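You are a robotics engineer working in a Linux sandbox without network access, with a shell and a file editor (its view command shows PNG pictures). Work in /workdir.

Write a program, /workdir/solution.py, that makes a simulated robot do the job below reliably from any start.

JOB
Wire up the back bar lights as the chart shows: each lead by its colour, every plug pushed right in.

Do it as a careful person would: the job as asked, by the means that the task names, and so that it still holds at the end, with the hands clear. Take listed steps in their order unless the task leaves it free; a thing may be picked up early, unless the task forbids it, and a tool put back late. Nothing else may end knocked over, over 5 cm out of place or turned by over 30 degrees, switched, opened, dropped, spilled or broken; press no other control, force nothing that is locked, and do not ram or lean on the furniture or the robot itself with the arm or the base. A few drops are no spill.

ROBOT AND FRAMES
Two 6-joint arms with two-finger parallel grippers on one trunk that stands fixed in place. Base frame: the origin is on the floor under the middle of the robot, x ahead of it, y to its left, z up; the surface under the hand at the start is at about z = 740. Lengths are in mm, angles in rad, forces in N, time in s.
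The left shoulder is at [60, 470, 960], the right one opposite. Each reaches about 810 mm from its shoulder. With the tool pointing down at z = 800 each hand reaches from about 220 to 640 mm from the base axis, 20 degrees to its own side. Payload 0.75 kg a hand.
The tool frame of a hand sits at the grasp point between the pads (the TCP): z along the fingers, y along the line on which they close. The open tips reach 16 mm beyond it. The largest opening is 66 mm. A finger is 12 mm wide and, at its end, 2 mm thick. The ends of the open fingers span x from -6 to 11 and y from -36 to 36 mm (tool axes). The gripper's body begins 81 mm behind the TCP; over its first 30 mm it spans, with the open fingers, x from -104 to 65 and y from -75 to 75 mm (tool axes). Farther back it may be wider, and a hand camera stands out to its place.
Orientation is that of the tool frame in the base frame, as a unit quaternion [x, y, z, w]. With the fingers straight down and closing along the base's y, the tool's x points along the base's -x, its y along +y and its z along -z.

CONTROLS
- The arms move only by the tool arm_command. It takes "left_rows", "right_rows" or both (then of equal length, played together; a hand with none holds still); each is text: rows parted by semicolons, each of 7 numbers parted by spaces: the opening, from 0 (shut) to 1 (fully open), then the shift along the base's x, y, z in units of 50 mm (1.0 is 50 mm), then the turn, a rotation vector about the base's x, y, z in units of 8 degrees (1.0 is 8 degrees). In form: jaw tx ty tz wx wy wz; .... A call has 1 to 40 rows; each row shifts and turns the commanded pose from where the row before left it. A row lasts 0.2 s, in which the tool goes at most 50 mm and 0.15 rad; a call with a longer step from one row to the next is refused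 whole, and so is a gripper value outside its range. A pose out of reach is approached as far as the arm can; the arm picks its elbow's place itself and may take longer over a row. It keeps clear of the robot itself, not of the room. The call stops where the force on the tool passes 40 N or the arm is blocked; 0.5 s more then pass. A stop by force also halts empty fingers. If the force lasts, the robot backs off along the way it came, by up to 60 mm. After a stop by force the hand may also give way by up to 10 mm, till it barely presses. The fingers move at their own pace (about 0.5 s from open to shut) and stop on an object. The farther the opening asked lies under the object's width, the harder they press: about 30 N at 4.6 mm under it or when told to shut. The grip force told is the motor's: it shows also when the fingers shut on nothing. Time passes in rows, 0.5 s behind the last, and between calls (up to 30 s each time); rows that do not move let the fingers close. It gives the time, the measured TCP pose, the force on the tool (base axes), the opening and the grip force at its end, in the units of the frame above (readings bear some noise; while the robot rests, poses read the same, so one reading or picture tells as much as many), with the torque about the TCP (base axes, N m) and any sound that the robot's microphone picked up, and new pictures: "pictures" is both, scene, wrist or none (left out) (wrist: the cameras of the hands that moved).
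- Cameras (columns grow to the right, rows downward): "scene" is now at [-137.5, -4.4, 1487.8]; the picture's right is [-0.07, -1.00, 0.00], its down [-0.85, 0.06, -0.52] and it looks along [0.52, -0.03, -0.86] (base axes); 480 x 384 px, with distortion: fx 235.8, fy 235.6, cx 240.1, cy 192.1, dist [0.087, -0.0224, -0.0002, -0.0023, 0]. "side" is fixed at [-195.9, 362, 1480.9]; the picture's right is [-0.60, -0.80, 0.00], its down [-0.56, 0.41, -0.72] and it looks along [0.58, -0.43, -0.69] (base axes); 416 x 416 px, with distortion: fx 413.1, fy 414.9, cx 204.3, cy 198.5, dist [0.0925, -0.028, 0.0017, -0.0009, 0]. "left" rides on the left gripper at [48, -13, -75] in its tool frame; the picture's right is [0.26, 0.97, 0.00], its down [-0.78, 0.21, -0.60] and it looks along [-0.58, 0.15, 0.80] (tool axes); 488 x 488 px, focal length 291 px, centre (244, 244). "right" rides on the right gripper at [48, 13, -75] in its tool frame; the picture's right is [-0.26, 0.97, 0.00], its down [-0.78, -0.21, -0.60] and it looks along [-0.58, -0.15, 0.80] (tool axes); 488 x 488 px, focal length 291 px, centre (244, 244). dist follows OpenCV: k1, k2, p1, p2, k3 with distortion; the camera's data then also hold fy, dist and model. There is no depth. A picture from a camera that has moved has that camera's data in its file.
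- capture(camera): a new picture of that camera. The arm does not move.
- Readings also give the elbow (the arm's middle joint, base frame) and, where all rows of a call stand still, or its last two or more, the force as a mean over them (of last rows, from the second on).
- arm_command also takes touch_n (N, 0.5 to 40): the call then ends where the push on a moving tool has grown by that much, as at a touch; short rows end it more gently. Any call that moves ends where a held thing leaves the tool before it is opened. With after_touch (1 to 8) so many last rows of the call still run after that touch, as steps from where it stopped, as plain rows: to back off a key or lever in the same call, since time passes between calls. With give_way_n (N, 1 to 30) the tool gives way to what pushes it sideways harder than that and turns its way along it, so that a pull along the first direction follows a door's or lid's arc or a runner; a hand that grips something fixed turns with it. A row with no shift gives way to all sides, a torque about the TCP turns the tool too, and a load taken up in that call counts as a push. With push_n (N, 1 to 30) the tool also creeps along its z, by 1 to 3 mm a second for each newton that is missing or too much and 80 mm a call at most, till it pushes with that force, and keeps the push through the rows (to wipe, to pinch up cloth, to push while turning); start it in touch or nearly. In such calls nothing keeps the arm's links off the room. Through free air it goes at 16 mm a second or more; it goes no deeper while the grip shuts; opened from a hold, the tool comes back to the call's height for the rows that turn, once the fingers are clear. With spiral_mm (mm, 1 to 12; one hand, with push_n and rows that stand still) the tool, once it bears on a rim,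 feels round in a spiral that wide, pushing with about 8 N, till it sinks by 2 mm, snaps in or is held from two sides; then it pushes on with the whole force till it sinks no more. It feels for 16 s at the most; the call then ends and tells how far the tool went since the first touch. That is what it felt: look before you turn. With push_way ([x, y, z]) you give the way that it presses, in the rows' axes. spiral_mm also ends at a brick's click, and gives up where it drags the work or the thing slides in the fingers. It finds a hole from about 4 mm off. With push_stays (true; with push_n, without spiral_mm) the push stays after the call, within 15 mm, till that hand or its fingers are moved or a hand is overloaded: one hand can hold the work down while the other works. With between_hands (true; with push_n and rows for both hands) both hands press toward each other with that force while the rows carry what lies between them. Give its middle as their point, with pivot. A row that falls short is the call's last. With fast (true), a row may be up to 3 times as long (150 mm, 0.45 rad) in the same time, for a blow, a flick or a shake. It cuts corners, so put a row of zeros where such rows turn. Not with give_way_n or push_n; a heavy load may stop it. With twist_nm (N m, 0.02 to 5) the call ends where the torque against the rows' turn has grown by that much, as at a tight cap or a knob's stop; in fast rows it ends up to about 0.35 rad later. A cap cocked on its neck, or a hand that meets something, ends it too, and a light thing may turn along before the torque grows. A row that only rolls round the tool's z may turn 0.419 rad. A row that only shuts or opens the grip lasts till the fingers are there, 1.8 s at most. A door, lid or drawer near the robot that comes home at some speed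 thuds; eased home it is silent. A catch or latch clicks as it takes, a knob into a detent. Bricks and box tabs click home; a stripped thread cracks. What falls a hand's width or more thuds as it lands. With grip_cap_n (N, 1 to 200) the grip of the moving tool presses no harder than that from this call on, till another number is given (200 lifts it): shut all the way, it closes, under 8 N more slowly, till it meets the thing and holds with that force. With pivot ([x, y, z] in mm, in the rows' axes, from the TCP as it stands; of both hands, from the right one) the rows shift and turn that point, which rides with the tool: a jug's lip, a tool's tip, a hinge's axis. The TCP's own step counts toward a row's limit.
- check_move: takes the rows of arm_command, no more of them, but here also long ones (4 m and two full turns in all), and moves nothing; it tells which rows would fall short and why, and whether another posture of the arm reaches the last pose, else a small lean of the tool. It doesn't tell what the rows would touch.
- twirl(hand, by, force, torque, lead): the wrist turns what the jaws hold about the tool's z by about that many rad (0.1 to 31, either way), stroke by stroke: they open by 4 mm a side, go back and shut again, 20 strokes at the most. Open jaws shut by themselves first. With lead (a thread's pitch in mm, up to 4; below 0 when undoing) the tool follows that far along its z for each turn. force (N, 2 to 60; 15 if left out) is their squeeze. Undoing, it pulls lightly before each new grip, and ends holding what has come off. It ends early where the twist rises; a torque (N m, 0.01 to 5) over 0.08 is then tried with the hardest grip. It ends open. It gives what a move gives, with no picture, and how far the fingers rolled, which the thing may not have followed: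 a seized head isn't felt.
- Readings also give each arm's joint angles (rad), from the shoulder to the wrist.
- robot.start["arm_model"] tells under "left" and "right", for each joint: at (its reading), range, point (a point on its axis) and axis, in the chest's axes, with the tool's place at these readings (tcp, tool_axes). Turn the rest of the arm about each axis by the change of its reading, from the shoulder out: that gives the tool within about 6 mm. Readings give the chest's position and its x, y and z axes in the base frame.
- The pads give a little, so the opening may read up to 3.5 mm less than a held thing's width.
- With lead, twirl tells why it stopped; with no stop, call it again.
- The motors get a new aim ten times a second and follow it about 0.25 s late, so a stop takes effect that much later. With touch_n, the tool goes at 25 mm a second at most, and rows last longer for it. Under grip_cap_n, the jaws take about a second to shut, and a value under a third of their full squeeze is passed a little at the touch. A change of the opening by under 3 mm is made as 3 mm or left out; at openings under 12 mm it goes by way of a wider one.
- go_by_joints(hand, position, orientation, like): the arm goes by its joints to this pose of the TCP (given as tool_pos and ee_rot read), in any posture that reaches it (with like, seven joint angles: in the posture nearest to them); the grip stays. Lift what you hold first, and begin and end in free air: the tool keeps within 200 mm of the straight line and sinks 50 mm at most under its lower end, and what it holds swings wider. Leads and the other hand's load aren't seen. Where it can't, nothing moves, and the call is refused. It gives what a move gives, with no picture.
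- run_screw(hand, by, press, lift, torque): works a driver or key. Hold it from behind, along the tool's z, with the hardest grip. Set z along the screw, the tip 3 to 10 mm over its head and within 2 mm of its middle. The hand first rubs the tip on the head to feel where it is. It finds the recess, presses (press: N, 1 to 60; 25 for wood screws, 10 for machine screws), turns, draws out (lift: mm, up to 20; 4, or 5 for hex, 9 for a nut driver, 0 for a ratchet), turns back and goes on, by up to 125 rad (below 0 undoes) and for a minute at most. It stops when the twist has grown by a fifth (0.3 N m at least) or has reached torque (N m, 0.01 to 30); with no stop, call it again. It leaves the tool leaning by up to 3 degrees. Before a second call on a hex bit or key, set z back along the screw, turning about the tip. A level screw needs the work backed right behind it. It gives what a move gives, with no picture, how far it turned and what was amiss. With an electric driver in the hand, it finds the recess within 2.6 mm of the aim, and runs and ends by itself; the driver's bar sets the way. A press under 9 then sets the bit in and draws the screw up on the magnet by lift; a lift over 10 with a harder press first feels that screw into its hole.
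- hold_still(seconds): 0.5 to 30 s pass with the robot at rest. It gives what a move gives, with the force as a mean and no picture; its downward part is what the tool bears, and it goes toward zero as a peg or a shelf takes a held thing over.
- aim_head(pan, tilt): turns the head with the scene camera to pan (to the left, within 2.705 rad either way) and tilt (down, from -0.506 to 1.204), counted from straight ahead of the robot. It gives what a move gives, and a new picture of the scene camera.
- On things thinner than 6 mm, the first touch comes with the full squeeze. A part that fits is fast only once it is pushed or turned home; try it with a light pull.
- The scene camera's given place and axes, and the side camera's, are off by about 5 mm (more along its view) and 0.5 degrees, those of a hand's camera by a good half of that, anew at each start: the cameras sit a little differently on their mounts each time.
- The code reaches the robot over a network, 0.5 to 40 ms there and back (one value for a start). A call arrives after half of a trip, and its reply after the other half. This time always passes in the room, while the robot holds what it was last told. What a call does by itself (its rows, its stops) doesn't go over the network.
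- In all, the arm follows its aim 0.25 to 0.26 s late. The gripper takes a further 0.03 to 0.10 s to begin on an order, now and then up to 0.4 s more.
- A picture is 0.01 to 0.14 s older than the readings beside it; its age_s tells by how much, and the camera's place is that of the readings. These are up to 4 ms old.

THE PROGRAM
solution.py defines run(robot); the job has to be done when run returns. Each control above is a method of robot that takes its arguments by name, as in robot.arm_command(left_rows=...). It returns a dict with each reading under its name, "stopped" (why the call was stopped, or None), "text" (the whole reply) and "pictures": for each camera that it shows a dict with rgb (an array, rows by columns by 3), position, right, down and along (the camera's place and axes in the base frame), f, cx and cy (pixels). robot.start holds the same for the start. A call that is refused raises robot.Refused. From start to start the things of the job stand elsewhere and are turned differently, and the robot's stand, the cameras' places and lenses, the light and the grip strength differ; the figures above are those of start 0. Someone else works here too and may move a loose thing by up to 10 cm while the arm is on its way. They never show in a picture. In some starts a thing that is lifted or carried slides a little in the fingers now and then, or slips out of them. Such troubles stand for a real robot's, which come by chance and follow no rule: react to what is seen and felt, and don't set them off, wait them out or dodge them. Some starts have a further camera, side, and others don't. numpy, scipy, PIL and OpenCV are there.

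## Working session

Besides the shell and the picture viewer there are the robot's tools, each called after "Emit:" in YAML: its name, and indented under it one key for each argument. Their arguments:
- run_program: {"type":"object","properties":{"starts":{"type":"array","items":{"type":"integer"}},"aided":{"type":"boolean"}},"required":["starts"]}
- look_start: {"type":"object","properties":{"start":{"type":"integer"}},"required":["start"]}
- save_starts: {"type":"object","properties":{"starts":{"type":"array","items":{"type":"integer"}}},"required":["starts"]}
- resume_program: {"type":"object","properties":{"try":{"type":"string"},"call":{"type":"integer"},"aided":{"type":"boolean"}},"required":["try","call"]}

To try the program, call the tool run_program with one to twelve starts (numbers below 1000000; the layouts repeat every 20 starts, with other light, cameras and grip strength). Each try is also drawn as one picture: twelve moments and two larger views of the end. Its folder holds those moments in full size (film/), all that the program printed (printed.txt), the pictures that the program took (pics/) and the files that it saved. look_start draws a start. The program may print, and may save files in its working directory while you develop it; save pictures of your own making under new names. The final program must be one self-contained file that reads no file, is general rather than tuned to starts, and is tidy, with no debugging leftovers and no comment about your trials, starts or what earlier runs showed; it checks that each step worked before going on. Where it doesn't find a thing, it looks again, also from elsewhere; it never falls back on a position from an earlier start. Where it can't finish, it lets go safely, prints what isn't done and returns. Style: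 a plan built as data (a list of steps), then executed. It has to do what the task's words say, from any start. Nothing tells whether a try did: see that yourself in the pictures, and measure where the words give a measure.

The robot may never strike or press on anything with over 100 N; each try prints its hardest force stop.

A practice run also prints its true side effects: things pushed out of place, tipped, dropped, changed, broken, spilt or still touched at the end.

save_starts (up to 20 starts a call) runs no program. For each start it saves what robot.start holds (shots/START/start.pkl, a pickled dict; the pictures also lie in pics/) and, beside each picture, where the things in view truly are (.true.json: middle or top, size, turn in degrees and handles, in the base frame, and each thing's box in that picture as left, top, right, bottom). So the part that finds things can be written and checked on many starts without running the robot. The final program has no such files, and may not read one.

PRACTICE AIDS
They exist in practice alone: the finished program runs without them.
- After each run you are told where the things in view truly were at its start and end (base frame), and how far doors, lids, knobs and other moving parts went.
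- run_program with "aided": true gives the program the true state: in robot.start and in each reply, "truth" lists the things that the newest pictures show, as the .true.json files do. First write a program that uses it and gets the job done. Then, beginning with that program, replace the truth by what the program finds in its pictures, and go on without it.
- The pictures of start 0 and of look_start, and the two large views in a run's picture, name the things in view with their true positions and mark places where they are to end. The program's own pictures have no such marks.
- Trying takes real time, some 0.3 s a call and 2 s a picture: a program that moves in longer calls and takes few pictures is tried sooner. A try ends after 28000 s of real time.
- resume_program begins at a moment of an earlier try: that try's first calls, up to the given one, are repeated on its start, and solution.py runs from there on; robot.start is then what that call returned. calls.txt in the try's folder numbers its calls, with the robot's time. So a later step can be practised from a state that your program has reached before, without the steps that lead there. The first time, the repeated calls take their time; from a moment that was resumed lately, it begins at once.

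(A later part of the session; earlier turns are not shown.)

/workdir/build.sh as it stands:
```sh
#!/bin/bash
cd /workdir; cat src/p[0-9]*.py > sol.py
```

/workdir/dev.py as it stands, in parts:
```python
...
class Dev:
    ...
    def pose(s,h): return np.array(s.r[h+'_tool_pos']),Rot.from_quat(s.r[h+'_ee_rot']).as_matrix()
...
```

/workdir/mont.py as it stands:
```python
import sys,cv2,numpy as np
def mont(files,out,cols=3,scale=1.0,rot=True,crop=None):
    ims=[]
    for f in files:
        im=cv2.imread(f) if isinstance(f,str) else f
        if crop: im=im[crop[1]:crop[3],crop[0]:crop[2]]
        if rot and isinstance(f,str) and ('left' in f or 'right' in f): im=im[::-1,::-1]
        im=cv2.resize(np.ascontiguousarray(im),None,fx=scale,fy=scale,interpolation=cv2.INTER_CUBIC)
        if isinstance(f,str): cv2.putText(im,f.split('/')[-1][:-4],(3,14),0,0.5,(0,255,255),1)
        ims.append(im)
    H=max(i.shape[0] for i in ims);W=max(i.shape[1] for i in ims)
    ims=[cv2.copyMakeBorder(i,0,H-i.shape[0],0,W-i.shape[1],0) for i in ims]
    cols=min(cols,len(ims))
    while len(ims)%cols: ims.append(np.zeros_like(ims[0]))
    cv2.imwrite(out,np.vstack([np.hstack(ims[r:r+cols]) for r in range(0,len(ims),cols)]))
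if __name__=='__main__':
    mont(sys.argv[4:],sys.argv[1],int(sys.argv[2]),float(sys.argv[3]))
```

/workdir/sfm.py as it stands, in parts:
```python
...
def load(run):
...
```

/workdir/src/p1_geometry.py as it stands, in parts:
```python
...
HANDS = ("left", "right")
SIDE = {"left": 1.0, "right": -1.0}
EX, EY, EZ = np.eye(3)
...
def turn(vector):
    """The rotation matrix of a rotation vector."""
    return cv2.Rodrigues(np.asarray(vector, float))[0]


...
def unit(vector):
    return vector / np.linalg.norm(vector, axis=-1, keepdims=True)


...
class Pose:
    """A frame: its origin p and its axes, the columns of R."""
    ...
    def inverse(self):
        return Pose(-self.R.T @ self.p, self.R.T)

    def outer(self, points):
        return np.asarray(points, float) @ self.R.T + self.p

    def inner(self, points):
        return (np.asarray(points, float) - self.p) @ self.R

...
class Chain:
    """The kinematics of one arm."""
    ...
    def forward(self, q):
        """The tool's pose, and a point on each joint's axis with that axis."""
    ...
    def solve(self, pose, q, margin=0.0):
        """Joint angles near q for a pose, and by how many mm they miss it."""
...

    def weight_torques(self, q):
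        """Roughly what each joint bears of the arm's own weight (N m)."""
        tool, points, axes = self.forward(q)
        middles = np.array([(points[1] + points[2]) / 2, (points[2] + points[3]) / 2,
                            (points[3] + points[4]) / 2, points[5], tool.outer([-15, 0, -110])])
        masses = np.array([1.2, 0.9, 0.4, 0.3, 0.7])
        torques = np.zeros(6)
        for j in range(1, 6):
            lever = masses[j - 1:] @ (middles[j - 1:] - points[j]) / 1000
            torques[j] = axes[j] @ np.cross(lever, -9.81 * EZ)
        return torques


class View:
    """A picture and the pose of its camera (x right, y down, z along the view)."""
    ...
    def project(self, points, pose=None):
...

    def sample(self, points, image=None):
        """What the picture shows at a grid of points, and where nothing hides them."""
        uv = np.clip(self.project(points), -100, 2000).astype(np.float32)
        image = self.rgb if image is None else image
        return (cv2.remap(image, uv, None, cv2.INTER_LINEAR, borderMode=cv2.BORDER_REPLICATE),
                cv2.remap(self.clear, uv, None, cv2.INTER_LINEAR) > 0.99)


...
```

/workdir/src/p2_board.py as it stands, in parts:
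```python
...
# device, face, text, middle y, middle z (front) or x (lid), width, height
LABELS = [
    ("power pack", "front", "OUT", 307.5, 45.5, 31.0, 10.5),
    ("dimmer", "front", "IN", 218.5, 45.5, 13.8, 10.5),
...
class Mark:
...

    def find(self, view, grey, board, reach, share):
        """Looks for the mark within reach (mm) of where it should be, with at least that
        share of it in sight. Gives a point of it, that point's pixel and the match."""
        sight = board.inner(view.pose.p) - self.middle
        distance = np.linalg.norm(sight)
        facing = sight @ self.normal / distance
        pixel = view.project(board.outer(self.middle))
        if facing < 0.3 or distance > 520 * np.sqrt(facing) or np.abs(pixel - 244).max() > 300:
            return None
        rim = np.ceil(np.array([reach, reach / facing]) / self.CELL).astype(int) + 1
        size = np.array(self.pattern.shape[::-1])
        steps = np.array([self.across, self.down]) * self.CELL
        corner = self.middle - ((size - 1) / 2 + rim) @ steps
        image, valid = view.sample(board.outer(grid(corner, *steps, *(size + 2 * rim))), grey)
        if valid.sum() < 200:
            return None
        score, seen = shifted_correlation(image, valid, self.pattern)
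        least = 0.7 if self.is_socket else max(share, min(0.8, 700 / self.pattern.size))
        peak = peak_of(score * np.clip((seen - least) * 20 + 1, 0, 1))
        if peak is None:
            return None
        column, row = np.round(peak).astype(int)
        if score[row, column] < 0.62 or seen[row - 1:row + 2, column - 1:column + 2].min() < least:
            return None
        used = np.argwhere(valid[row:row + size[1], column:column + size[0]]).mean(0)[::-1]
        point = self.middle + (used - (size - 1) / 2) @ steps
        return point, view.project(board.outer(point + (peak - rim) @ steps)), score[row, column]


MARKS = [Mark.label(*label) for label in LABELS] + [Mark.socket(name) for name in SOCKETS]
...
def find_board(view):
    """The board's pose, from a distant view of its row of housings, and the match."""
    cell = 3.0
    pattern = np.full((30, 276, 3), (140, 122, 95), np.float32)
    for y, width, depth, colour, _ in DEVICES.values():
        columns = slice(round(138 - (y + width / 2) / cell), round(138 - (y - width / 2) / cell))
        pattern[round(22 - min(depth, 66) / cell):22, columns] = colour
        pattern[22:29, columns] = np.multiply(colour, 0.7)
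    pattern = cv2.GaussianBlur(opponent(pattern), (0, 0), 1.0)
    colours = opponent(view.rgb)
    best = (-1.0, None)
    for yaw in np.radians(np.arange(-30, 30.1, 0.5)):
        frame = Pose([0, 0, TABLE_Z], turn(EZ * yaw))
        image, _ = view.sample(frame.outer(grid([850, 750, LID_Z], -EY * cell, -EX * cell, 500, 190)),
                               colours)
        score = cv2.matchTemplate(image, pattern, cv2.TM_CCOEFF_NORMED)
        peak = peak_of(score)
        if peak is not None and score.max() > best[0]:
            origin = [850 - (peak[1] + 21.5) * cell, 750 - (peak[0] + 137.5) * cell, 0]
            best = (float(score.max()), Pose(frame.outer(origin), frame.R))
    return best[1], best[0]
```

View /workdir/v/a.png

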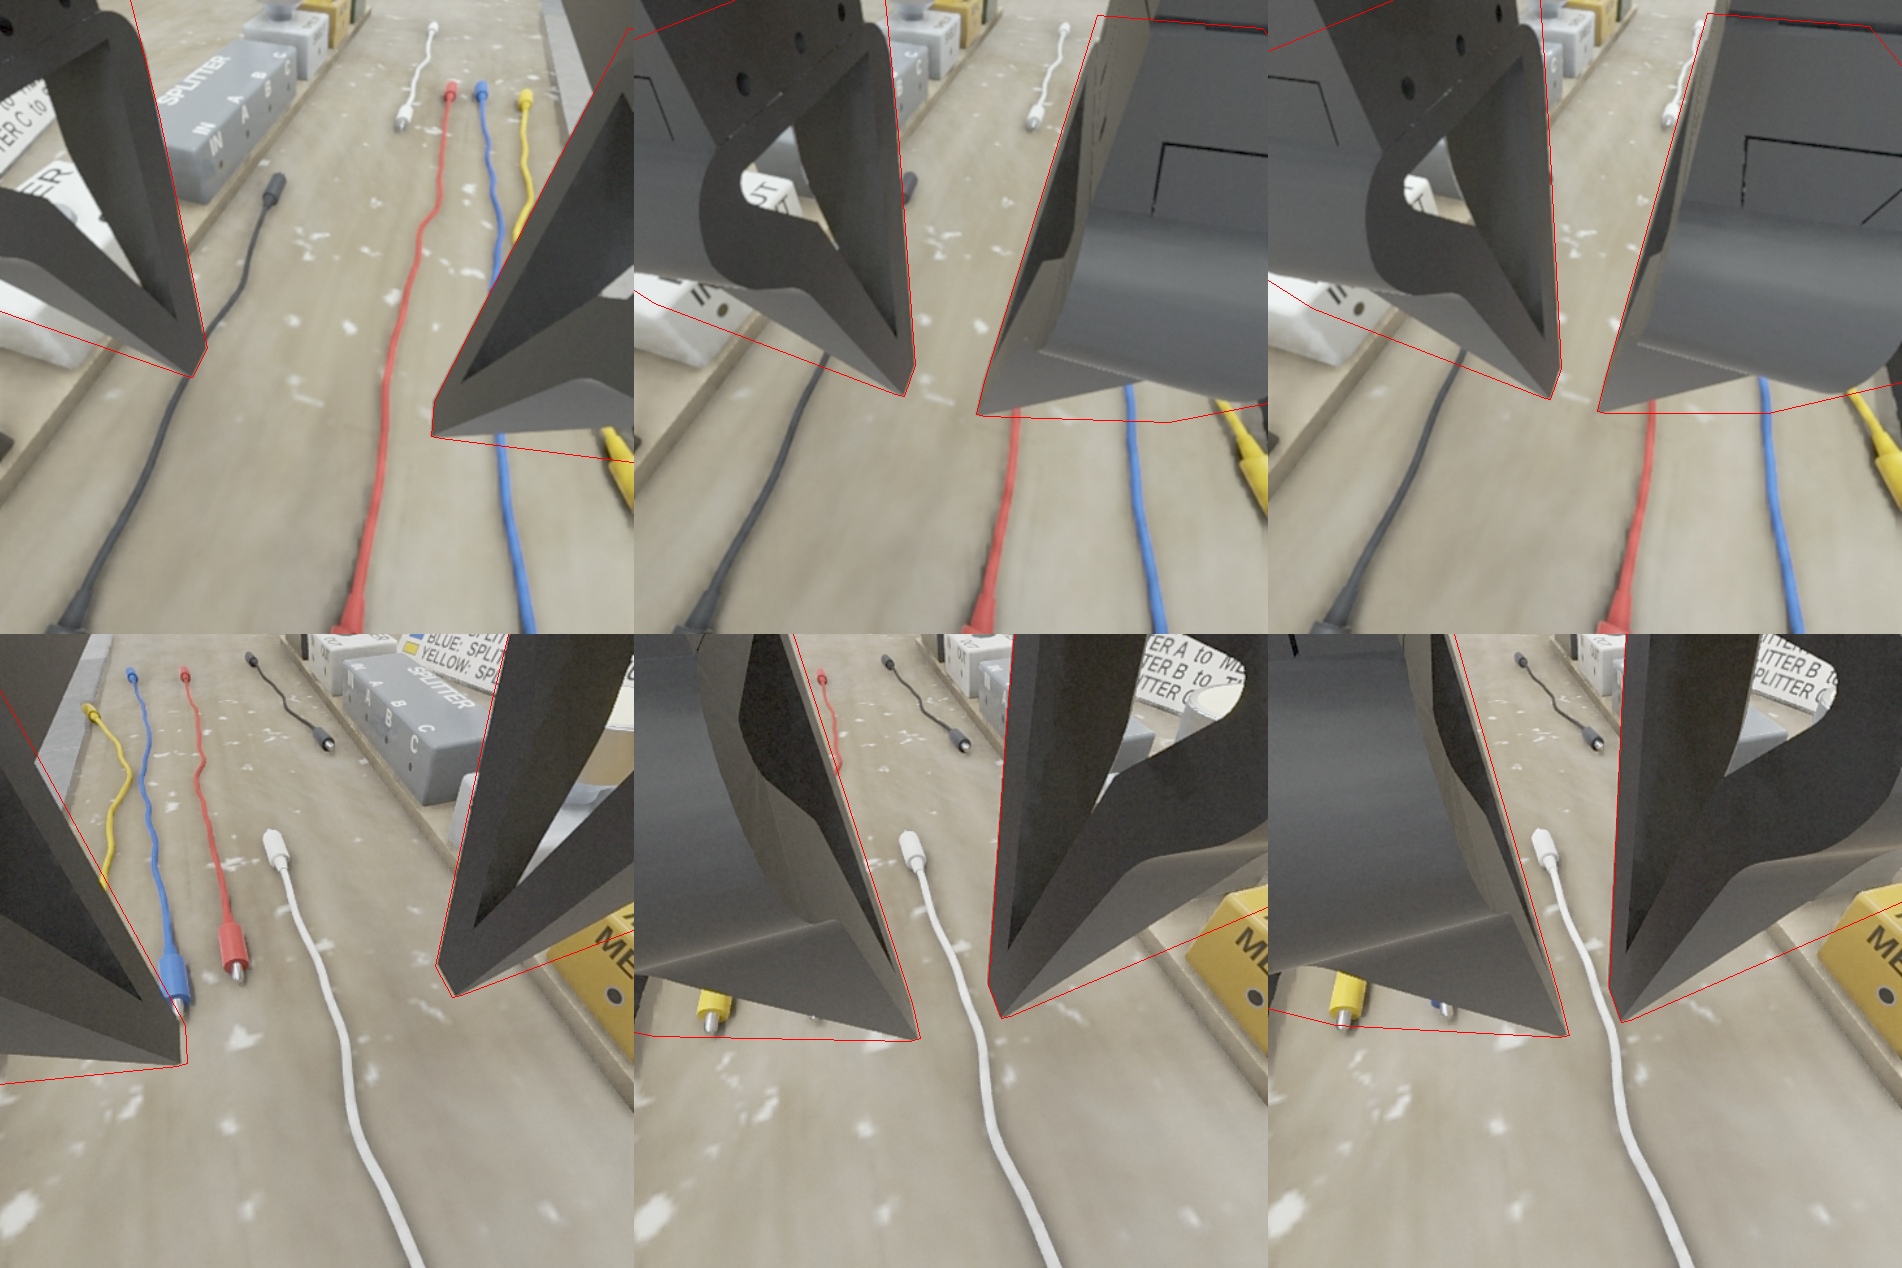

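```bash
cd /workdir; cat > src/p3_calibration.py <<'E'
# ---------------------------------------------------------------- where things truly are

# The hand camera's place in the left tool frame; the right one is its mirror image.
MOUNT = Pose([48.4, -12.85, -74.7], Rotation.from_matrix(np.array(
    [[0.256, 0.9667, 0], [-0.7758, 0.2054, -0.5966], [-0.5767, 0.1527, 0.8025]]).T).as_matrix())

# A finger in the tool frame, y counted outward from its pad.
FINGER = np.array([(9, 0, 16.1), (-0.8, 0, 16.1), (9, 2.4, 16.1), (-0.8, 2.4, 16.1),
                   (-20.9, 5.5, -40), (16.4, 17.4, -20), (28, 4.5, -40), (28, 22, -40),
                   (28, 8, -60), (30, 32, -62), (-30, 8.5, -70), (-30, 30, -70)])
FINGER_EDGES = [(0, 1, 0.2, 0.8), (1, 4, 0.05, 0.9), (2, 5, 0.05, 0.8)]


def finger_points(points, side, width):
    return (points + [0, width / 2, 0]) * [1, side, 1]


def edge_offsets(image, pixels, normals, reach):
    """How far along its normal each pixel lies from the best step from dark to light."""
    steps = np.arange(-reach, reach + 0.1, 0.5)
    uv = (pixels[:, None] + normals[:, None] * steps[None, :, None]).astype(np.float32)
    profile = cv2.remap(image, uv, None, cv2.INTER_LINEAR)
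    rise = profile[:, 2:] - profile[:, :-2]
    behind = np.maximum(np.arange(rise.shape[1]) - 4, 0)
    rise = rise * (np.maximum.accumulate(profile, 1)[:, behind] < 75)
    best = np.clip(rise.argmax(1), 1, rise.shape[1] - 2)
    a, b, c = (rise[np.arange(len(best)), best + k] for k in (-1, 0, 1))
    offsets = steps[best + 1] + 0.25 * (a - c) / np.minimum(a - 2 * b + c, -1e-6)
    return offsets, (b > 8) & (np.abs(offsets) < reach) & (np.abs(pixels - 244).max(1) < 240)


class Calibration:
    """A Kalman filter for the board's place and, for each arm, the errors of its joint
    readings and of its camera's mount. Hand pictures of the board and fingers feed it."""

    BOARD = slice(0, 3)
    SPREADS = {
        "offset": [0.012, 0.012, 0.012, 0.03, 0.03, 0.03],
        "sag": [0, 0.0015, 0.0025, 0.006, 0.006, 0.006],
        "play": [0, 0, 0, 0.003, 0.003, 0.003],
        "drift": [0.0012, 0.0012, 0.0015, 0.003, 0.003, 0.003],
        "mount": [2.8, 2.8, 2.8, 0.005, 0.005, 0.005],
    }

    def __init__(self, chains, board):
        self.chains = chains
        spreads = [9.0, 9.0, 0.015]
        self.part = {}
        for hand in HANDS:
            for name, values in self.SPREADS.items():
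                self.part[hand, name] = slice(len(spreads), len(spreads) + 6)
                spreads += values
        self.scale = np.array(spreads)
        self.x, self.P = np.zeros(len(spreads)), np.eye(len(spreads))
        self.first_board = board
        self.last_q = {}
        self.sightings = {hand: 0 for hand in HANDS}

    def value(self, hand, name):
        part = self.part[hand, name]
        return self.x[part] * self.scale[part]

    @property
    def board(self):
        dx, dy, yaw = self.x[self.BOARD] * self.scale[self.BOARD]
        return Pose(self.first_board.p + [dx, dy, 0], turn(EZ * yaw) @ self.first_board.R)

    def mount(self, hand):
        mirror = np.array([1, SIDE[hand], 1])
        error = self.value(hand, "mount")
        axes = mirror[:, None] * MOUNT.R * [SIDE[hand], 1, 1]
        return Pose(MOUNT.p * mirror + error[:3], turn(error[3:]) @ axes)

    def gains(self, hand, q):
        """How much each kind of error moves each joint in this posture."""
        torques = self.chains[hand].weight_torques(q)
        kept = np.exp(-np.linalg.norm(q - self.last_q.get(hand, q)) / 0.6)
        return {"offset": 1.0, "sag": torques, "play": np.tanh(torques / 0.05), "drift": kept}

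    def joint_errors(self, hand, q):
        return sum(gain * self.value(hand, name) for name, gain in self.gains(hand, q).items())

    def tool(self, hand, q):
        """Where the tool truly is when the joints read q."""
        return self.chains[hand].forward(q + self.joint_errors(hand, q))[0]

    def linearise(self, view, hand, q, points):
        """The pixels of points of the board, and their derivatives by the state."""
        tool, on_axes, axes = self.chains[hand].forward(q + self.joint_errors(hand, q))
        view.pose = camera = tool * self.mount(hand)
        board = self.board
        places = board.outer(points)
        moves = np.zeros((len(points), len(self.x), 3))
        moves[:, :2] = EX, EY
        moves[:, 2] = np.cross(EZ, places - board.p)
        by_joint = -np.cross(axes, places[:, None] - on_axes)
        for name, gain in self.gains(hand, q).items():
            moves[:, self.part[hand, name]] = by_joint * np.reshape(gain, (-1, 1))
        moves[:, self.part[hand, "mount"]] = -np.concatenate(
            [np.tile(tool.R.T, (len(points), 1, 1)),
             np.cross(tool.R.T, (places - camera.p)[:, None])], 1)
        return view.project(places), view.derivative(places) @ moves.transpose(0, 2, 1) * self.scale

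    def fit(self, prior, measure, rounds):
        """Moves the state from its prior to the best robust fit; gives the new covariance."""
        for tolerance in rounds:
            misses, slopes = measure()
            weights = 1 / (1 + (misses ** 2).sum(1) / tolerance ** 2) ** 2
            H = (slopes * np.sqrt(weights)[:, None, None]).reshape(-1, len(prior))
            r = (misses * np.sqrt(weights)[:, None]).ravel() + H @ (self.x - prior)
            gain = np.linalg.solve(H @ self.P @ H.T + np.eye(len(H)), H @ self.P).T
            self.x = prior + gain @ r
        P = self.P - gain @ H @ self.P
        return (P + P.T) / 2

    def see_fingers(self, view, hand, width):
        """Sets the camera's mount by the outline of the open fingers."""
        image = cv2.GaussianBlur(view.rgb.mean(2), (0, 0), 0.8)
        points, ahead, inside = [], [], []
        for side in (1, -1):
            corners = finger_points(FINGER, side, width)
            for a, b, first, last in FINGER_EDGES:
                for share in np.linspace(first, last, 8):
                    points.append(corners[a] + (corners[b] - corners[a]) * share)
                    ahead.append(points[-1] + unit(corners[b] - corners[a]))
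                    inside.append(finger_points(np.array([3, 2, 0]), side, width))
        points = np.array(points)
        prior, part = self.x.copy(), self.part[hand, "mount"]
        for reach in (22, 16, 12, 8, 5, 3, 3):
            view.pose = self.mount(hand)
            pixels = view.project(points)
            normals = unit(view.project(ahead) - pixels)[:, ::-1] * [1, -1]
            normals *= np.sign(((pixels - view.project(inside)) * normals).sum(1))[:, None]
            offsets, found = edge_offsets(image, pixels, normals, reach)
            edges = pixels + normals * offsets[:, None]

            def measure():
                view.pose = self.mount(hand)
                moves = np.zeros((len(points), len(prior), 3))
                moves[:, part] = -np.concatenate(
                    [np.tile(np.eye(3), (len(points), 1, 1)),
                     np.cross(np.eye(3), (points - view.pose.p)[:, None])], 1)
                slopes = normals[:, None] @ view.derivative(points) @ moves.transpose(0, 2, 1)
                misses = ((edges - view.project(points)) * normals).sum(1, keepdims=True)
                return misses[found] / 0.5, slopes[found] * self.scale / 0.5

            if found.sum() < 12:
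                break
            P = self.fit(prior, measure, [reach, reach / 2, reach / 2])
        if (found & (np.abs(offsets) < 0.8)).mean() < 0.75:
            self.x = prior
            return False
        self.P = P
        return True

    def move_on(self, hand, q):
        """Forgets the part of the joints' errors that held only in the last posture."""
        kept = min(self.gains(hand, q)["drift"], 0.985)
        part = self.part[hand, "drift"]
        self.x[part] *= kept
        self.P[part] *= kept
        self.P[:, part] *= kept
        self.P[part, part] += (1 - kept ** 2) * np.eye(6)
        self.last_q[hand] = q

    def see_board(self, view, hand, q, marks):
        """Matches the board's marks in a hand picture and sets the view's pose by them.
        Gives the names of those that fit."""
        self.move_on(hand, q)
        grey = view.rgb.mean(2)
        middles = np.array([mark.middle for mark in marks])
        prior, P, fitting = self.x.copy(), self.P, []
        for _ in range(3):
            _, slopes = self.linearise(view, hand, q, middles)
            ranges = np.linalg.norm(self.board.outer(middles) - view.pose.p, axis=1)
            doubts = np.sqrt(np.einsum("nij,jk,nik->n", slopes, P, slopes)) * ranges / view.focal[0]
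            found = [(mark, mark.find(view, grey, self.board, min(2.5 * doubt + 1.5, 36)))
                     for mark, doubt in zip(marks, doubts)]
            found = [(mark, *match) for mark, match in found if match is not None]
            if not found:
                fitting = []
                break
            seen, points, pixels, noise = map(np.array, zip(*found))

            def measure():
                expected, slopes = self.linearise(view, hand, q, points)
                return (pixels - expected) / noise[:, None], slopes / noise[:, None, None]

            P = self.fit(prior, measure, [300, 60, 20, 8, 4, 4])
            fitting = [mark.name for mark, miss in zip(seen, measure()[0]) if np.hypot(*miss) < 3]
            self.debug = (seen, points, pixels, measure()[0] * noise[:, None])
            if doubts[np.argmin(ranges)] < 2.0 and len(fitting) == len(found):
                break
        change = self.x - prior
        surprise = change @ np.linalg.solve(self.P + 1e-9 * np.eye(len(prior)), change)
        self.surprise = surprise
        if fitting and surprise < 12 * len(fitting) and (len(fitting) > 2 or self.sightings[hand]):
            self.P = P
            self.sightings[hand] += 1
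        else:
            self.x, fitting = prior, []
        view.pose = self.tool(hand, q) * self.mount(hand)
        return fitting

    def hide_fingers(self, view, hand, width):
        for side in (1, -1):
            outline = view.project(finger_points(FINGER, side, width), self.mount(hand))
            hull = cv2.convexHull(np.round(outline).astype(np.int32))
            cv2.fillConvexPoly(view.clear, hull, 0)
            cv2.polylines(view.clear, [hull], True, 0, 4)


E
python3 - <<'E'
import re
s=open('/workdir/src/p1_geometry.py').read()
s=s.replace('''    def sample(self, points, image=None):''','''    def derivative(self, points):
        """How the pixels of points change as these move (distortion aside)."""
        x, y, z = self.pose.inner(points).T
        zero = np.zeros_like(z)
        local = np.array([[1 / z, zero, -x / z ** 2], [zero, 1 / z, -y / z ** 2]])
        return self.focal[0] * local.transpose(2, 0, 1) @ self.pose.R.T

    def sample(self, points, image=None):''')
open('/workdir/src/p1_geometry.py','w').write(s)
s=open('/workdir/src/p2_board.py').read()
s=s.replace('''    def find(self, view, grey, board, reach, share):
        """Looks for the mark within reach (mm) of where it should be, with at least that
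        share of it in sight. Gives a point of it, that point's pixel and the match."""''','''    def find(self, view, grey, board, reach):
        """Looks for the mark within reach (mm) of where it should be. Gives a point of it,
        that point's pixel and how far this may be off."""''')
s=s.replace('''        if facing < 0.3 or distance > 520 * np.sqrt(facing) or np.abs(pixel - 244).max() > 300:
            return None
''','''        if facing < 0.3 or distance > 520 * np.sqrt(facing) or np.abs(pixel - 244).max() > 300:
            return None
        if reach > (6 if self.is_socket else 14) and self.pattern.size < 2500:
            return None
''')
s=s.replace("least = 0.7 if self.is_socket else max(share, min(0.8, 700 / self.pattern.size))","least = 0.7 if self.is_socket or reach > 8 else np.clip(1200 / self.pattern.size, 0.25, 0.7)")
s=s.replace('''        return point, view.project(board.outer(point + (peak - rim) @ steps)), score[row, column]''','''        noise = 0.2 + (25 if self.is_socket else 40 / seen[row, column]) / distance
        return point, view.project(board.outer(point + (peak - rim) @ steps)), noise''')
s=s.replace("np.arange(-30, 30.1, 0.5)","np.arange(-12, 12.1, 1.0)")
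open('/workdir/src/p2_board.py','w').write(s)
E
./build.sh; cat > t_cal.py <<'E'
from sol import *
import pickle,sys,time
np.set_printoptions(precision=2,suppress=True,linewidth=190)
def run(d,verbose=1):
    st,L=pickle.load(open(d+'/log.pkl','rb'))
    ch={h:Chain(st,h) for h in HANDS}
    b,sc=find_board(View(st['pictures']['scene']))
    C=Calibration(ch,b)
    for h in HANDS: 
        ok=C.see_fingers(View(st['pictures'][h]),h,st[h+'_width'])
        if verbose: print(h,ok,C.value(h,'mount')*[1,1,1,57,57,57])
    O=[]
    for i,l in enumerate(L):
        h=l['h'];r=l['r']
        if h not in r.get('pictures',{}): continue
        q=np.array(r[h+'_joint angles'])[Chain.MOVING];v=View(r['pictures'][h]);C.hide_fingers(v,h,r[h+'_width'])
        t0=C.tool(h,q);b0=C.board;t=time.time();C.debug=None
        f=C.see_board(v,h,q,MARKS);t1=C.tool(h,q)
        if verbose>1: print(i,l['tag'],h[0],np.round(t1.p),'fk',ch[h].forward(q)[0].p-r[h+'_tool_pos'],len(f),len(C.debug[0]) if C.debug else 0,'sur %.1f'%C.surprise,'jump',C.board.inner(t1.p)-b0.inner(t0.p),'res %.2f'%(np.median(np.hypot(*C.debug[3].T)) if C.debug else 0),'t %.2f'%(time.time()-t),'Fz',r[h+'_ft_force'][2])
        if f: O.append(dict(i=i,tag=l['tag'],h=h,q=q,r={k:x for k,x in r.items() if k!='pictures'},dbg=C.debug,cam=C.board.inverse()*v.pose,fit=f,jump=C.board.inner(t1.p)-b0.inner(t0.p)))
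    if verbose:
        print('board',C.board.p,b.p)
        for h in HANDS:
            for n in C.SPREADS: print(h,n,C.value(h,n)*([1,1,1,57.3,57.3,57.3] if n=='mount' else 57.3))
    return st,C,O,L
if __name__=='__main__':
    st,C,O,L=run(sys.argv[1],int(sys.argv[2]))
E
python3 t_cal.py runs/003_start0 2 > v/o.txt; head -50 v/o.txt; tail -12 v/o.txt
```

```text
left True [0.78 1.63 0.75 0.14 0.23 0.04]
right True [ 1.89 -2.84  1.54 -0.05  0.07 -0.13]
1  r [ 299. -449.  954.] fk [-0.54  0.11 -0.05] 0 0 sur 0.0 jump [0. 0. 0.] res 0.00 t 0.09 Fz 2.0
2 sfm r [ 384. -356.  805.] fk [-0.13  0.09  0.  ] 0 2 sur 5.3 jump [0. 0. 0.] res 0.31 t 0.07 Fz 3.6
3 sfm r [ 391. -365.  810.] fk [0.34 0.39 0.45] 3 3 sur 6.7 jump [ -2.48 -15.95  -0.89] res 0.19 t 0.19 Fz -3.8
4 sfm r [ 361. -368.  863.] fk [0.34 0.33 0.24] 2 2 sur 0.8 jump [-3.41  2.58 -0.4 ] res 0.10 t 0.06 Fz -1.3
5 sfm r [ 377. -376.  766.] fk [-0.03  0.04  0.02] 2 2 sur 0.3 jump [-0.33  1.38  0.7 ] res 0.20 t 0.05 Fz 20.7
6 sfm r [ 363. -321.  773.] fk [-0.03  0.22  0.06] 3 3 sur 1.1 jump [ 0.86 -0.32  0.43] res 0.31 t 0.03 Fz 3.7
7 sfm r [ 366. -324.  811.] fk [-0.06 -0.17 -0.2 ] 3 3 sur 0.4 jump [0.57 0.01 0.3 ] res 0.25 t 0.07 Fz -2.7
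8 sfm r [ 349. -326.  865.] fk [0.03 0.38 0.31] 3 3 sur 0.6 jump [0.8  0.04 0.44] res 0.19 t 0.07 Fz -3.7
9 sfm r [ 392. -328.  764.] fk [-0.08 -0.28 -0.3 ] 2 2 sur 0.4 jump [0.16 0.41 0.37] res 0.40 t 0.03 Fz 18.0
10 sfm r [ 358. -281.  768.] fk [-0.19 -0.09  0.  ] 2 2 sur 0.2 jump [-0.03  0.32 -0.07] res 0.31 t 0.05 Fz 4.7
11 sfm r [ 390. -288.  810.] fk [-0.17 -0.26 -0.52] 3 3 sur 0.6 jump [0.42 0.29 0.43] res 0.24 t 0.03 Fz -6.0
12 sfm r [ 341. -274.  859.] fk [0.04 0.21 0.46] 6 6 sur 1.8 jump [ 0.15 -1.01 -0.65] res 0.24 t 0.08 Fz -6.5
13 sfm r [ 393. -266.  761.] fk [-0.29 -0.14 -0.24] 4 4 sur 0.6 jump [ 0.09 -0.11 -0.25] res 0.45 t 0.03 Fz 11.9
14 sfm r [ 358. -241.  766.] fk [-0.12 -0.11  0.09] 4 4 sur 1.1 jump [-0.14  0.09 -0.61] res 0.39 t 0.07 Fz 3.9
15 sfm r [ 371. -226.  810.] fk [-0.4  -0.07 -0.18] 3 3 sur 1.0 jump [0.63 0.32 0.55] res 0.24 t 0.03 Fz -5.1
16 sfm r [ 357. -218.  863.] fk [-0.37 -0.12  0.22] 6 6 sur 0.9 jump [ 0.26 -0.   -0.25] res 0.24 t 0.08 Fz 0.5
17 sfm r [ 376. -220.  762.] fk [ 0.12 -0.03  0.34] 2 2 sur 0.2 jump [-0.24 -0.17 -0.23] res 0.31 t 0.05 Fz 17.5
18 sfm r [ 358. -184.  764.] fk [-0.03  0.01  0.32] 3 3 sur 0.3 jump [ 0.07  0.04 -0.05] res 0.32 t 0.03 Fz 3.8
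19 sfm r [ 367. -196.  804.] fk [ 0.27 -0.14 -0.01] 2 2 sur 0.1 jump [0.11 0.15 0.09] res 0.25 t 0.07 Fz -5.0
20 sfm r [ 361. -183.  857.] fk [0.   0.06 0.17] 4 4 sur 0.2 jump [0.15 0.29 0.02] res 0.19 t 0.05 Fz -4.1
21 sfm r [ 402. -200.  763.] fk [-0.66 -0.31 -0.55] 2 2 sur 0.9 jump [0.39 0.41 0.68] res 0.41 t 0.03 Fz 9.2
22 sfm r [ 360. -145.  770.] fk [0.05 0.14 0.07] 2 2 sur 0.2 jump [-0.03 -0.32 -0.08] res 0.15 t 0.03 Fz 3.3
23 sfm r [ 387. -149.  803.] fk [-0.45  0.09 -0.31] 4 4 sur 0.4 jump [0.49 0.03 0.32] res 0.21 t 0.03 Fz -5.3
24 sfm r [ 355. -151.  852.] fk [-0.36  0.19 -0.2 ] 7 7 sur 0.4 jump [ 0.17 -0.24 -0.11] res 0.26 t 0.05 Fz -6.2
25 sfm r [ 387. -158.  759.] fk [0.28 0.37 0.48] 5 5 sur 1.3 jump [-0.48 -0.75 -0.67] res 0.30 t 0.10 Fz 16.1
26 sfm r [ 364. -110.  762.] fk [-0.26 -0.3  -0.18] 4 4 sur 1.1 jump [0.15 0.55 0.49] res 0.29 t 0.06 Fz 4.2
27 sfm r [ 375. -105.  804.] fk [ 0.   -0.08  0.16] 3 3 sur 0.2 jump [ 0.26 -0.13  0.17] res 0.20 t 0.03 Fz -4.7
28 sfm r [350. -92. 851.] fk [0.19 0.07 0.39] 6 6 sur 0.3 jump [-0.33 -0.03 -0.33] res 0.18 t 0.04 Fz -5.4
29 sfm r [382. -92. 768.] fk [-0.26  0.17  0.54] 4 4 sur 0.3 jump [-0.36 -0.1  -0.35] res 0.32 t 0.07 Fz 23.9
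30 sfm r [351. -66. 762.] fk [-0.14 -0.4  -0.63] 3 3 sur 1.2 jump [0.35 0.1  0.8 ] res 0.13 t 0.03 Fz -1.3
31 sfm r [368. -66. 798.] fk [ 0.2  -0.31  0.13] 3 3 sur 0.6 jump [ 0.06  0.55 -0.01] res 0.21 t 0.03 Fz -5.0
32 sfm r [348. -59. 860.] fk [ 0.2  -0.13  0.49] 6 6 sur 0.7 jump [-0.07  0.1  -0.48] res 0.17 t 0.10 Fz -0.9
33 sfm r [370. -59. 766.] fk [ 0.   -0.22  0.03] 4 4 sur 0.2 jump [-0.13  0.02  0.18] res 0.17 t 0.06 Fz 26.3
34 sfm r [362. -21. 762.] fk [-0.18 -0.36 -0.07] 5 5 sur 0.1 jump [-0.   -0.16 -0.14] res 0.23 t 0.07 Fz 7.0
35 sfm r [388.  -5. 796.] fk [-0.23 -0.33 -0.6 ] 6 6 sur 1.6 jump [0.89 0.31 0.51] res 0.25 t 0.03 Fz -5.5
36 sfm r [357. -21. 845.] fk [-0.59  0.1  -0.42] 11 11 sur 1.2 jump [ 0.49  0.1  -0.2 ] res 0.19 t 0.06 Fz -6.8
37 sfm r [383. -13. 767.] fk [-0.51  0.39 -0.14] 4 4 sur 1.0 jump [ 0.28 -0.61  0.34] res 0.17 t 0.04 Fz 22.5
38 sfm r [316. -94. 820.] fk [ 0.15 -0.64 -0.2 ] 4 4 sur 4.1 jump [-0.27  1.    0.84] res 0.13 t 0.05 Fz -4.8
39 sfm r [ 319. -239.  828.] fk [-0.12 -0.34 -0.21] 5 5 sur 5.6 jump [0.19 1.81 0.96] res 0.18 t 0.10 Fz -3.9
40 sfm r [ 317. -100.  825.] fk [ 0.03 -0.33 -0.12] 12 12 sur 1.2 jump [0.48 0.24 0.66] res 0.13 t 0.08 Fz 3.4
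41 sfm r [ 318. -245.  822.] fk [0.41 0.09 0.28] 6 6 sur 0.2 jump [-0.23  0.06 -0.15] res 0.14 t 0.08 Fz -2.7
42 sfm r [308. -93. 824.] fk [-0.12  0.24  0.04] 2 2 sur 0.3 jump [-0.23  0.18 -0.26] res 0.22 t 0.06 Fz 1.3
43 sfm r [ 306. -242.  821.] fk [0.28 0.13 0.18] 0 0 sur 0.0 jump [0. 0. 0.] res 0.00 t 0.01 Fz -4.7
44 sfm r [310. -95. 828.] fk [-0.59 -0.03 -0.52] 0 0 sur 0.0 jump [0. 0. 0.] res 0.00 t 0.01 Fz 1.3
45 sfm r [ 307. -241.  822.] fk [0.14 0.17 0.12] 0 0 sur 0.0 jump [0. 0. 0.] res 0.00 t 0.01 Fz -3.9
46 fr r [ 387. -106.  762.] fk [ 0.5  -0.07 -0.03] 2 2 sur 0.5 jump [ 0.07 -0.24  0.34] res 0.32 t 0.03 Fz 18.5
47 fr r [ 387. -106.  762.] fk [0.54 0.05 0.06] 2 2 sur 0.3 jump [-0.12  0.02 -0.07] res 0.36 t 0.02 Fz 19.9
48 fr r [ 387. -105.  763.] fk [0.25 0.1  0.3 ] 2 2 sur 0.7 jump [-0.12 -0.03 -0.12] res 0.33 t 0.02 Fz 22.0
152 fr l [443. 152. 805.] fk [-0.21  0.25 -0.32] 6 6 sur 0.9 jump [ 0.05 -0.31  0.52] res 0.44 t 0.05 Fz 3.3
board [446.5    3.07 740.  ] [440.48  -2.81 740.  ]
left offset [-0.37 -0.11 -0.11  0.79 -0.64 -1.59]
left sag [ 0.   -0.01  0.05  0.2  -0.01  0.  ]
left play [ 0.    0.    0.   -0.04 -0.04  0.01]
left drift [ 0.01 -0.05 -0.01  0.02 -0.02 -0.01]
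left mount [0.71 1.89 0.68 0.26 0.3  0.12]
right offset [-1.46 -0.03 -0.19  3.33  0.29  1.47]
right sag [ 0.   -0.02  0.07  0.06 -0.11  0.02]
right play [ 0.    0.    0.   -0.08  0.02  0.09]
right drift [ 0.05 -0.08 -0.04  0.16  0.01  0.34]
right mount [ 2.17 -3.61  1.75 -0.39 -0.15 -0.38]
```

```bash
cd /workdir; python3 - <<'E'
s=open('/workdir/src/p1_geometry.py').read()
s=s.replace('''    def weight_torques(self, q):''','''    def reading(self, reply, hand):
        """The joint angles of a reply, their rounding undone by the tool's position."""
        q = np.array(reply[f"{hand}_joint angles"])[self.MOVING]
        tool, points, axes = self.forward(q)
        jacobian = np.cross(axes, tool.p - points).T
        return q + jacobian.T @ np.linalg.solve(jacobian @ jacobian.T + 1e4 * np.eye(3),
                                                reply[f"{hand}_tool_pos"] - tool.p)

    def weight_torques(self, q):''')
open('/workdir/src/p1_geometry.py','w').write(s)
s=open('/workdir/t_cal.py').read()
s=s.replace("np.array(r[h+'_joint angles'])[Chain.MOVING]","ch[h].reading(r,h)")
open('/workdir/t_cal.py','w').write(s)
E
./build.sh; cat > t_ba.py <<'E'
from t_cal import *
from scipy.optimize import least_squares
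from scipy.sparse import lil_matrix
R=[]
for d in sys.argv[1:]:
    st,C,O,L=run(d,0);R.append((st,C,O));J=np.array([o['jump'] for o in O[5:]]);print(d,len(O),'jump rms',J.std(0),np.percentile(np.abs(J),95,0))
pickle.dump([(st['arm_model'],C.x,[{k:v for k,v in o.items() if k!='dbg'}|{'obs':([m.name for m in o['dbg'][0]],)+o['dbg'][1:]} for o in O]) for st,C,O in R],open('v/ba.pkl','wb'))
acc={}
for st,C,O in R:
  for o in O:
    cam=o['cam']
    if len(o['fit'])<4: continue
    for m,p,u,e in zip(*o['dbg']):
        ray=cam.R@np.r_[(u-243.5)/290.8,1];t=((p-cam.p)@m.normal)/(ray@m.normal);hit=cam.p+ray*t
        acc.setdefault(m.name,[]).append(np.r_[(hit-p)@m.across,(hit-p)@m.down,e,m.name in o['fit']])
for m in MARKS:
    a=np.array(acc.get(m.name,np.zeros((1,5))));print('%-32s'%m.name,len(a),np.median(a,0)[:4],a.std(0)[:4],a[:,4].mean().round(2))
E
python3 t_ba.py runs/003_start0 runs/003_start7 runs/004_start5 runs/004_start9
```

```text
runs/003_start0 143 jump rms [0.52 0.49 0.22] [0.86 0.64 0.45]
runs/003_start7 141 jump rms [0.3  0.21 0.22] [0.5  0.39 0.37]
numpy/_core/_methods.py:222: RuntimeWarning: Degrees of freedom <= 0 for slice
  ret = _var(a, axis=axis, dtype=dtype, out=out, ddof=ddof,
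numpy/_core/_methods.py:180: RuntimeWarning: invalid value encountered in divide
  arrmean = um.true_divide(arrmean, div, out=arrmean,
numpy/_core/_methods.py:214: RuntimeWarning: invalid value encountered in scalar divide
  ret = ret.dtype.type(ret / rcount)
Traceback (most recent call last):
  File "/workdir/t_ba.py", line 6, in <module>
    st,C,O,L=run(d,0);R.append((st,C,O));J=np.array([o['jump'] for o in O[5:]]);print(d,len(O),'jump rms',J.std(0),np.percentile(np.abs(J),95,0))
                                                                                                                   ~~~~~~~~~~~~~^^^^^^^^^^^^^^^^
IndexError: index -1 is out of bounds for axis 0 with size 0
```

```bash
cd /workdir; python3 t_cal.py runs/004_start5 2 | head -12 | cut -c1-150; python3 t_ba.py runs/003_start0 runs/003_start7
```

```text
left True [-0.5   0.3   0.95  0.06  0.21 -0.22]
right True [-1.55  1.01 -2.09  0.35  0.11 -0.03]
3 tri r [398. -21. 801.] fk [ 0.    0.   -0.01] 0 0 sur 0.0 jump [0. 0. 0.] res 0.00 t 0.06 Fz 1.1
4 tri r [398. -21. 801.] fk [ 0.01  0.01 -0.01] 0 0 sur 0.0 jump [0. 0. 0.] res 0.00 t 0.05 Fz 0.0
5 tri r [396. -21. 801.] fk [ 0.01  0.01 -0.02] 0 0 sur 0.0 jump [0. 0. 0.] res 0.00 t 0.06 Fz -1.0
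6 tri r [395. -18. 804.] fk [ 0.02  0.03 -0.02] 0 0 sur 0.0 jump [0. 0. 0.] res 0.00 t 0.06 Fz -1.0
7 tri r [394. -18. 804.] fk [ 0.02  0.   -0.01] 0 0 sur 0.0 jump [0. 0. 0.] res 0.00 t 0.06 Fz -1.9
8 tri r [392. -16. 804.] fk [ 0.04 -0.01 -0.01] 0 0 sur 0.0 jump [0. 0. 0.] res 0.00 t 0.06 Fz -4.0
9 tri r [392. -14. 807.] fk [0.04 0.02 0.  ] 0 0 sur 0.0 jump [0. 0. 0.] res 0.00 t 0.06 Fz -2.6
10 tri r [388. -12. 807.] fk [-0.01 -0.01  0.01] 0 0 sur 0.0 jump [0. 0. 0.] res 0.00 t 0.06 Fz -4.3
11 tri r [389. -12. 808.] fk [ 0.02  0.03 -0.01] 0 0 sur 0.0 jump [0. 0. 0.] res 0.00 t 0.06 Fz -1.8
12 tri r [389. -12. 808.] fk [ 0.01  0.02 -0.  ] 0 0 sur 0.0 jump [0. 0. 0.] res 0.00 t 0.06 Fz -0.9
runs/003_start0 143 jump rms [0.52 0.49 0.22] [0.86 0.64 0.45]
runs/003_start7 141 jump rms [0.3  0.21 0.22] [0.5  0.39 0.37]
power pack, front: OUT           13 [ 0.18 -0.24 -0.18  0.09] [0.15 0.11 0.2  0.17] 1.0
dimmer, front: IN                36 [ 0.09 -0.03 -0.12 -0.02] [0.19 0.12 0.25 0.18] 1.0
dimmer, front: OUT               38 [ 0.13 -0.1  -0.18  0.04] [0.2  0.1  0.26 0.19] 1.0
splitter, front: IN              37 [ 0.   -0.02 -0.02 -0.02] [0.16 0.13 0.26 0.16] 1.0
splitter, front: A               29 [-0.14 -0.15  0.19  0.16] [0.15 0.13 0.19 0.26] 1.0
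splitter, front: B               24 [ 0.    0.06  0.01 -0.07] [0.08 0.1  0.1  0.14] 1.0
splitter, front: C               57 [-0.01  0.06  0.01 -0.13] [0.09 0.06 0.12 0.13] 1.0
shelf light, front: SHELF        62 [-0.2   0.12  0.27 -0.21] [0.1  0.07 0.14 0.11] 1.0
menu light, front: MENU          23 [-0.23 -0.    0.27 -0.03] [0.19 0.08 0.16 0.09] 1.0
till light, front: TILL          13 [-0.41 -0.03  0.32 -0.1 ] [0.16 0.12 0.11 0.15] 1.0
power pack, lid: OUT             14 [-0.04  0.07  0.08 -0.05] [0.21 0.12 0.1  0.18] 1.0
dimmer, lid: IN                  27 [-0.06  0.18  0.19 -0.17] [0.11 0.1  0.25 0.17] 1.0
dimmer, lid: OUT                 31 [ 0.13  0.16 -0.12 -0.17] [0.15 0.11 0.24 0.21] 1.0
splitter, lid: IN                28 [-0.12 -0.01  0.18  0.04] [0.08 0.15 0.1  0.19] 1.0
splitter, lid: A                 22 [-0.03 -0.14  0.02  0.13] [0.08 0.1  0.22 0.14] 1.0
splitter, lid: B                 13 [ 0.09 -0.   -0.17 -0.01] [0.07 0.1  0.13 0.13] 1.0
splitter, lid: C                 12 [-0.   -0.2   0.04  0.15] [0.06 0.15 0.12 0.13] 1.0
shelf light, lid: SHELF          11 [ 0.02 -0.08  0.04  0.07] [0.06 0.09 0.09 0.07] 1.0
menu light, lid: MENU            12 [-0.02 -0.17  0.07  0.12] [0.12 0.12 0.14 0.08] 1.0
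till light, lid: TILL            7 [ 0.19  0.12 -0.29 -0.02] [0.07 0.09 0.07 0.05] 1.0
dimmer, lid: DIMMER              27 [ 0.16 -0.77 -0.46  0.62] [0.16 0.27 0.44 0.29] 0.96
splitter, lid: SPLITTER          18 [-0.15 -0.85  0.11  0.7 ] [0.08 0.22 0.54 0.34] 1.0
power pack OUT                   9 [-0.05  0.1   0.07 -0.1 ] [0.05 0.06 0.07 0.08] 1.0
dimmer IN                        21 [-0.04  0.05  0.06  0.01] [0.12 0.11 0.17 0.11] 1.0
dimmer OUT                       28 [-0.07  0.09  0.11 -0.04] [0.17 0.17 0.17 0.14] 1.0
splitter IN                      25 [-0.01  0.15  0.03 -0.1 ] [0.25 0.21 0.19 0.17] 1.0
splitter A                       20 [ 0.06  0.2  -0.05 -0.2 ] [0.14 0.28 0.15 0.22] 1.0
splitter B                       17 [ 0.04  0.02 -0.08 -0.  ] [0.22 0.16 0.16 0.14] 1.0
splitter C                       56 [ 0.01 -0.06  0.01  0.12] [0.11 0.11 0.14 0.15] 1.0
shelf light                      55 [ 0.15 -0.04 -0.2   0.11] [0.08 0.07 0.1  0.1 ] 1.0
menu light                       18 [ 0.23  0.02 -0.21  0.02] [0.09 0.08 0.07 0.12] 1.0
till light                       8 [ 0.23  0.02 -0.23  0.  ] [0.11 0.03 0.07 0.05] 1.0
```

```bash
cd /workdir; cat > t_ba2.py <<'E'
from t_cal import *
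D=pickle.load(open('v/ba.pkl','rb'))
names=[m.name for m in MARKS];nm=len(names)
V=[o for _,_,O in D for o in O if len(o['fit'])>=3]
# per mark: across, down, scale across
c=np.zeros((nm,3))
class Vw(View):
    def __init__(s): s.focal=np.array([290.8,290.8]);s.centre=np.array([243.5,243.5]);s.dist=None
v=Vw()
for o in V: o['x']=np.zeros(6)
for it in range(6):
    H=np.diag(np.array([[1/.02**2,1/.02**2,1e6] if m.is_socket else [1,1,1/.02**2] for m in MARKS]).ravel());b=-H@c.ravel();E=[];S=[]
    for o in V:
        ns,P,U,_=o['obs'];ix=[names.index(n) for n in ns];M=[MARKS[i] for i in ix]
        B=np.array([[m.across,m.down,m.across*((p-m.middle)@m.across)] for m,p in zip(M,P)])
        X=P+np.einsum('nk,nkj->nj',c[ix],B)
        v.pose=Pose(o['cam'].p+o['x'][:3],turn(o['x'][3:])@o['cam'].R)
        r=U-v.project(X);Dv=v.derivative(X);E.append(r)
        Jc=np.concatenate([-Dv,-Dv@np.cross(np.eye(3),(X-v.pose.p)[:,None]).transpose(0,2,1)],2)
        Jm=np.zeros((len(ix),2,nm*3))
        for k,i in enumerate(ix): Jm[k,:,3*i:3*i+3]=Dv[k]@B[k].T
        w=(1/(1+(r**2).sum(1)/.6**2)/.2**2)**.5
        Jc=(Jc*w[:,None,None]).reshape(-1,6);Jm=(Jm*w[:,None,None]).reshape(-1,nm*3);r=(r*w[:,None]).ravel()
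        pw=np.array([1/.5**2]*3+[1/.002**2]*3);A=np.linalg.inv(Jc.T@Jc+np.diag(pw));g=Jc.T@r-pw*o['x'];W=Jm.T@Jc
        H+=Jm.T@Jm-W@A@W.T;b+=Jm.T@r-W@A@g;S.append((A,g,W))
    d=np.linalg.solve(H,b);c+=d.reshape(-1,3)
    for o,(A,g,W) in zip(V,S): o['x']+=A@(g-W.T@d)
    print(np.concatenate(E).std(0))
for l,x in zip(LABELS,c):
    print('    ("%s", "%s", "%s", %.2f, %.2f, %.1f, %.1f),'%(l[0],l[1],l[2],l[3]-x[0],l[4]-x[1],l[5]*(1+x[2]),l[6]))
E
python3 t_ba2.py > v/o.txt; cat v/o.txt
```

```text
[0.26 0.23]
[0.12 0.11]
[0.11 0.1 ]
[0.11 0.1 ]
[0.11 0.1 ]
[0.11 0.1 ]
    ("power pack", "front", "OUT", 307.39, 45.61, 31.2, 10.5),
    ("dimmer", "front", "IN", 218.41, 45.42, 14.0, 10.5),
    ("dimmer", "front", "OUT", 166.35, 45.50, 31.4, 10.5),
    ("splitter", "front", "IN", 81.59, 45.50, 14.0, 10.5),
    ("splitter", "front", "A", 35.75, 45.65, 10.6, 10.5),
    ("splitter", "front", "B", -10.41, 45.44, 9.3, 10.5),
    ("splitter", "front", "C", -56.45, 45.38, 9.9, 10.5),
    ("shelf light", "front", "SHELF", -152.21, 45.33, 40.3, 9.0),
    ("menu light", "front", "MENU", -252.19, 45.46, 39.1, 9.3),
    ("till light", "front", "TILL", -352.11, 45.40, 32.4, 10.7),
    ("power pack", "lid", "OUT", 307.51, 8.36, 34.2, 11.7),
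    ("dimmer", "lid", "IN", 218.52, 8.23, 14.8, 11.5),
    ("dimmer", "lid", "OUT", 166.35, 8.29, 33.8, 11.5),
    ("splitter", "lid", "IN", 81.69, 6.99, 12.9, 10.0),
    ("splitter", "lid", "A", 35.64, 7.23, 9.8, 10.0),
    ("splitter", "lid", "B", -10.49, 7.05, 8.8, 10.0),
    ("splitter", "lid", "C", -56.46, 7.21, 9.5, 10.0),
    ("shelf light", "lid", "SHELF", -152.35, 8.47, 40.2, 9.0),
    ("menu light", "lid", "MENU", -252.28, 8.57, 39.0, 9.3),
    ("till light", "lid", "TILL", -352.37, 8.28, 35.7, 12.0),
    ("dimmer", "lid", "DIMMER", 192.33, 57.78, 83.7, 14.0),
    ("splitter", "lid", "SPLITTER", 12.82, 49.45, 94.7, 13.5),
```

```bash
cd /workdir; python3 - <<'E'
import re
L=[eval(l.strip())[0] for l in open('v/o.txt') if l.startswith('    (')]
s=open('src/p2_board.py').read()
body=''.join('    ("%s", "%s", "%s", %.1f, %.1f, %.1f, %.1f),\n'%l for l in L)
s=re.sub(r'LABELS = \[\n.*?\n\]\n',lambda m:'LABELS = [\n'+body+']\n',s,1,re.S)
open('src/p2_board.py','w').write(s)
E
./build.sh; cat > t_plugdim.py <<'E'
from t_cal import *
import json
from mont import mont
st,C,O,L=run('runs/003_start7',0)
T=[t for t in json.load(open('shots/7/pics/000_scene.true.json'))['things'] if 'plug' in t['name']]
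for t in T: print(t['name'],t['centre'])
c=[]
for l in L:
    h=l['h'];r=l['r']
    if h not in r.get('pictures',{}): continue
    q=C.chains[h].reading(r,h);v=View(r['pictures'][h]);C.hide_fingers(v,h,r[h+'_width']);v.pose=C.tool(h,q)*C.mount(h)
    for t in T:
        p=np.array(t['centre']);u=v.project(p);d=np.linalg.norm(p-v.pose.p)
        if np.abs(u-244).max()<190 and v.clear[int(u[1]),int(u[0])] and v.pose.inner(p)[2]>0: c.append((v.pose.inner(p)[2],t['name'],u,v))
c.sort(key=lambda a:a[0]);ims=[];cnt={}
for d,n,u,v in c:
    cnt[n]=cnt.get(n,0)+1
    if cnt[n]>3 or len(ims)>=12: continue
    ims.append(cv2.resize(cv2.getRectSubPix(np.uint8(v.rgb[:,:,::-1]),(220,220),tuple(u))[::-1,::-1],None,fx=2,fy=2,interpolation=cv2.INTER_CUBIC))
mont(ims,'v/a.png',4)
E
python3 t_plugdim.py
```

```text
black plug [351.0, 267.0, 746.0]
black plug [341.0, -6.0, 746.0]
white plug [391.0, -100.0, 746.0]
white plug [293.0, -355.0, 746.0]
red plug [410.0, 176.0, 746.0]
red plug [407.0, -298.0, 746.0]
blue plug [274.0, 341.0, 746.0]
blue plug [270.0, -172.0, 746.0]
yellow plug [224.0, 177.0, 746.0]
yellow plug [207.0, -216.0, 746.0]<stdin>:5: DeprecationWarning: 'count' is passed as positional argument
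```

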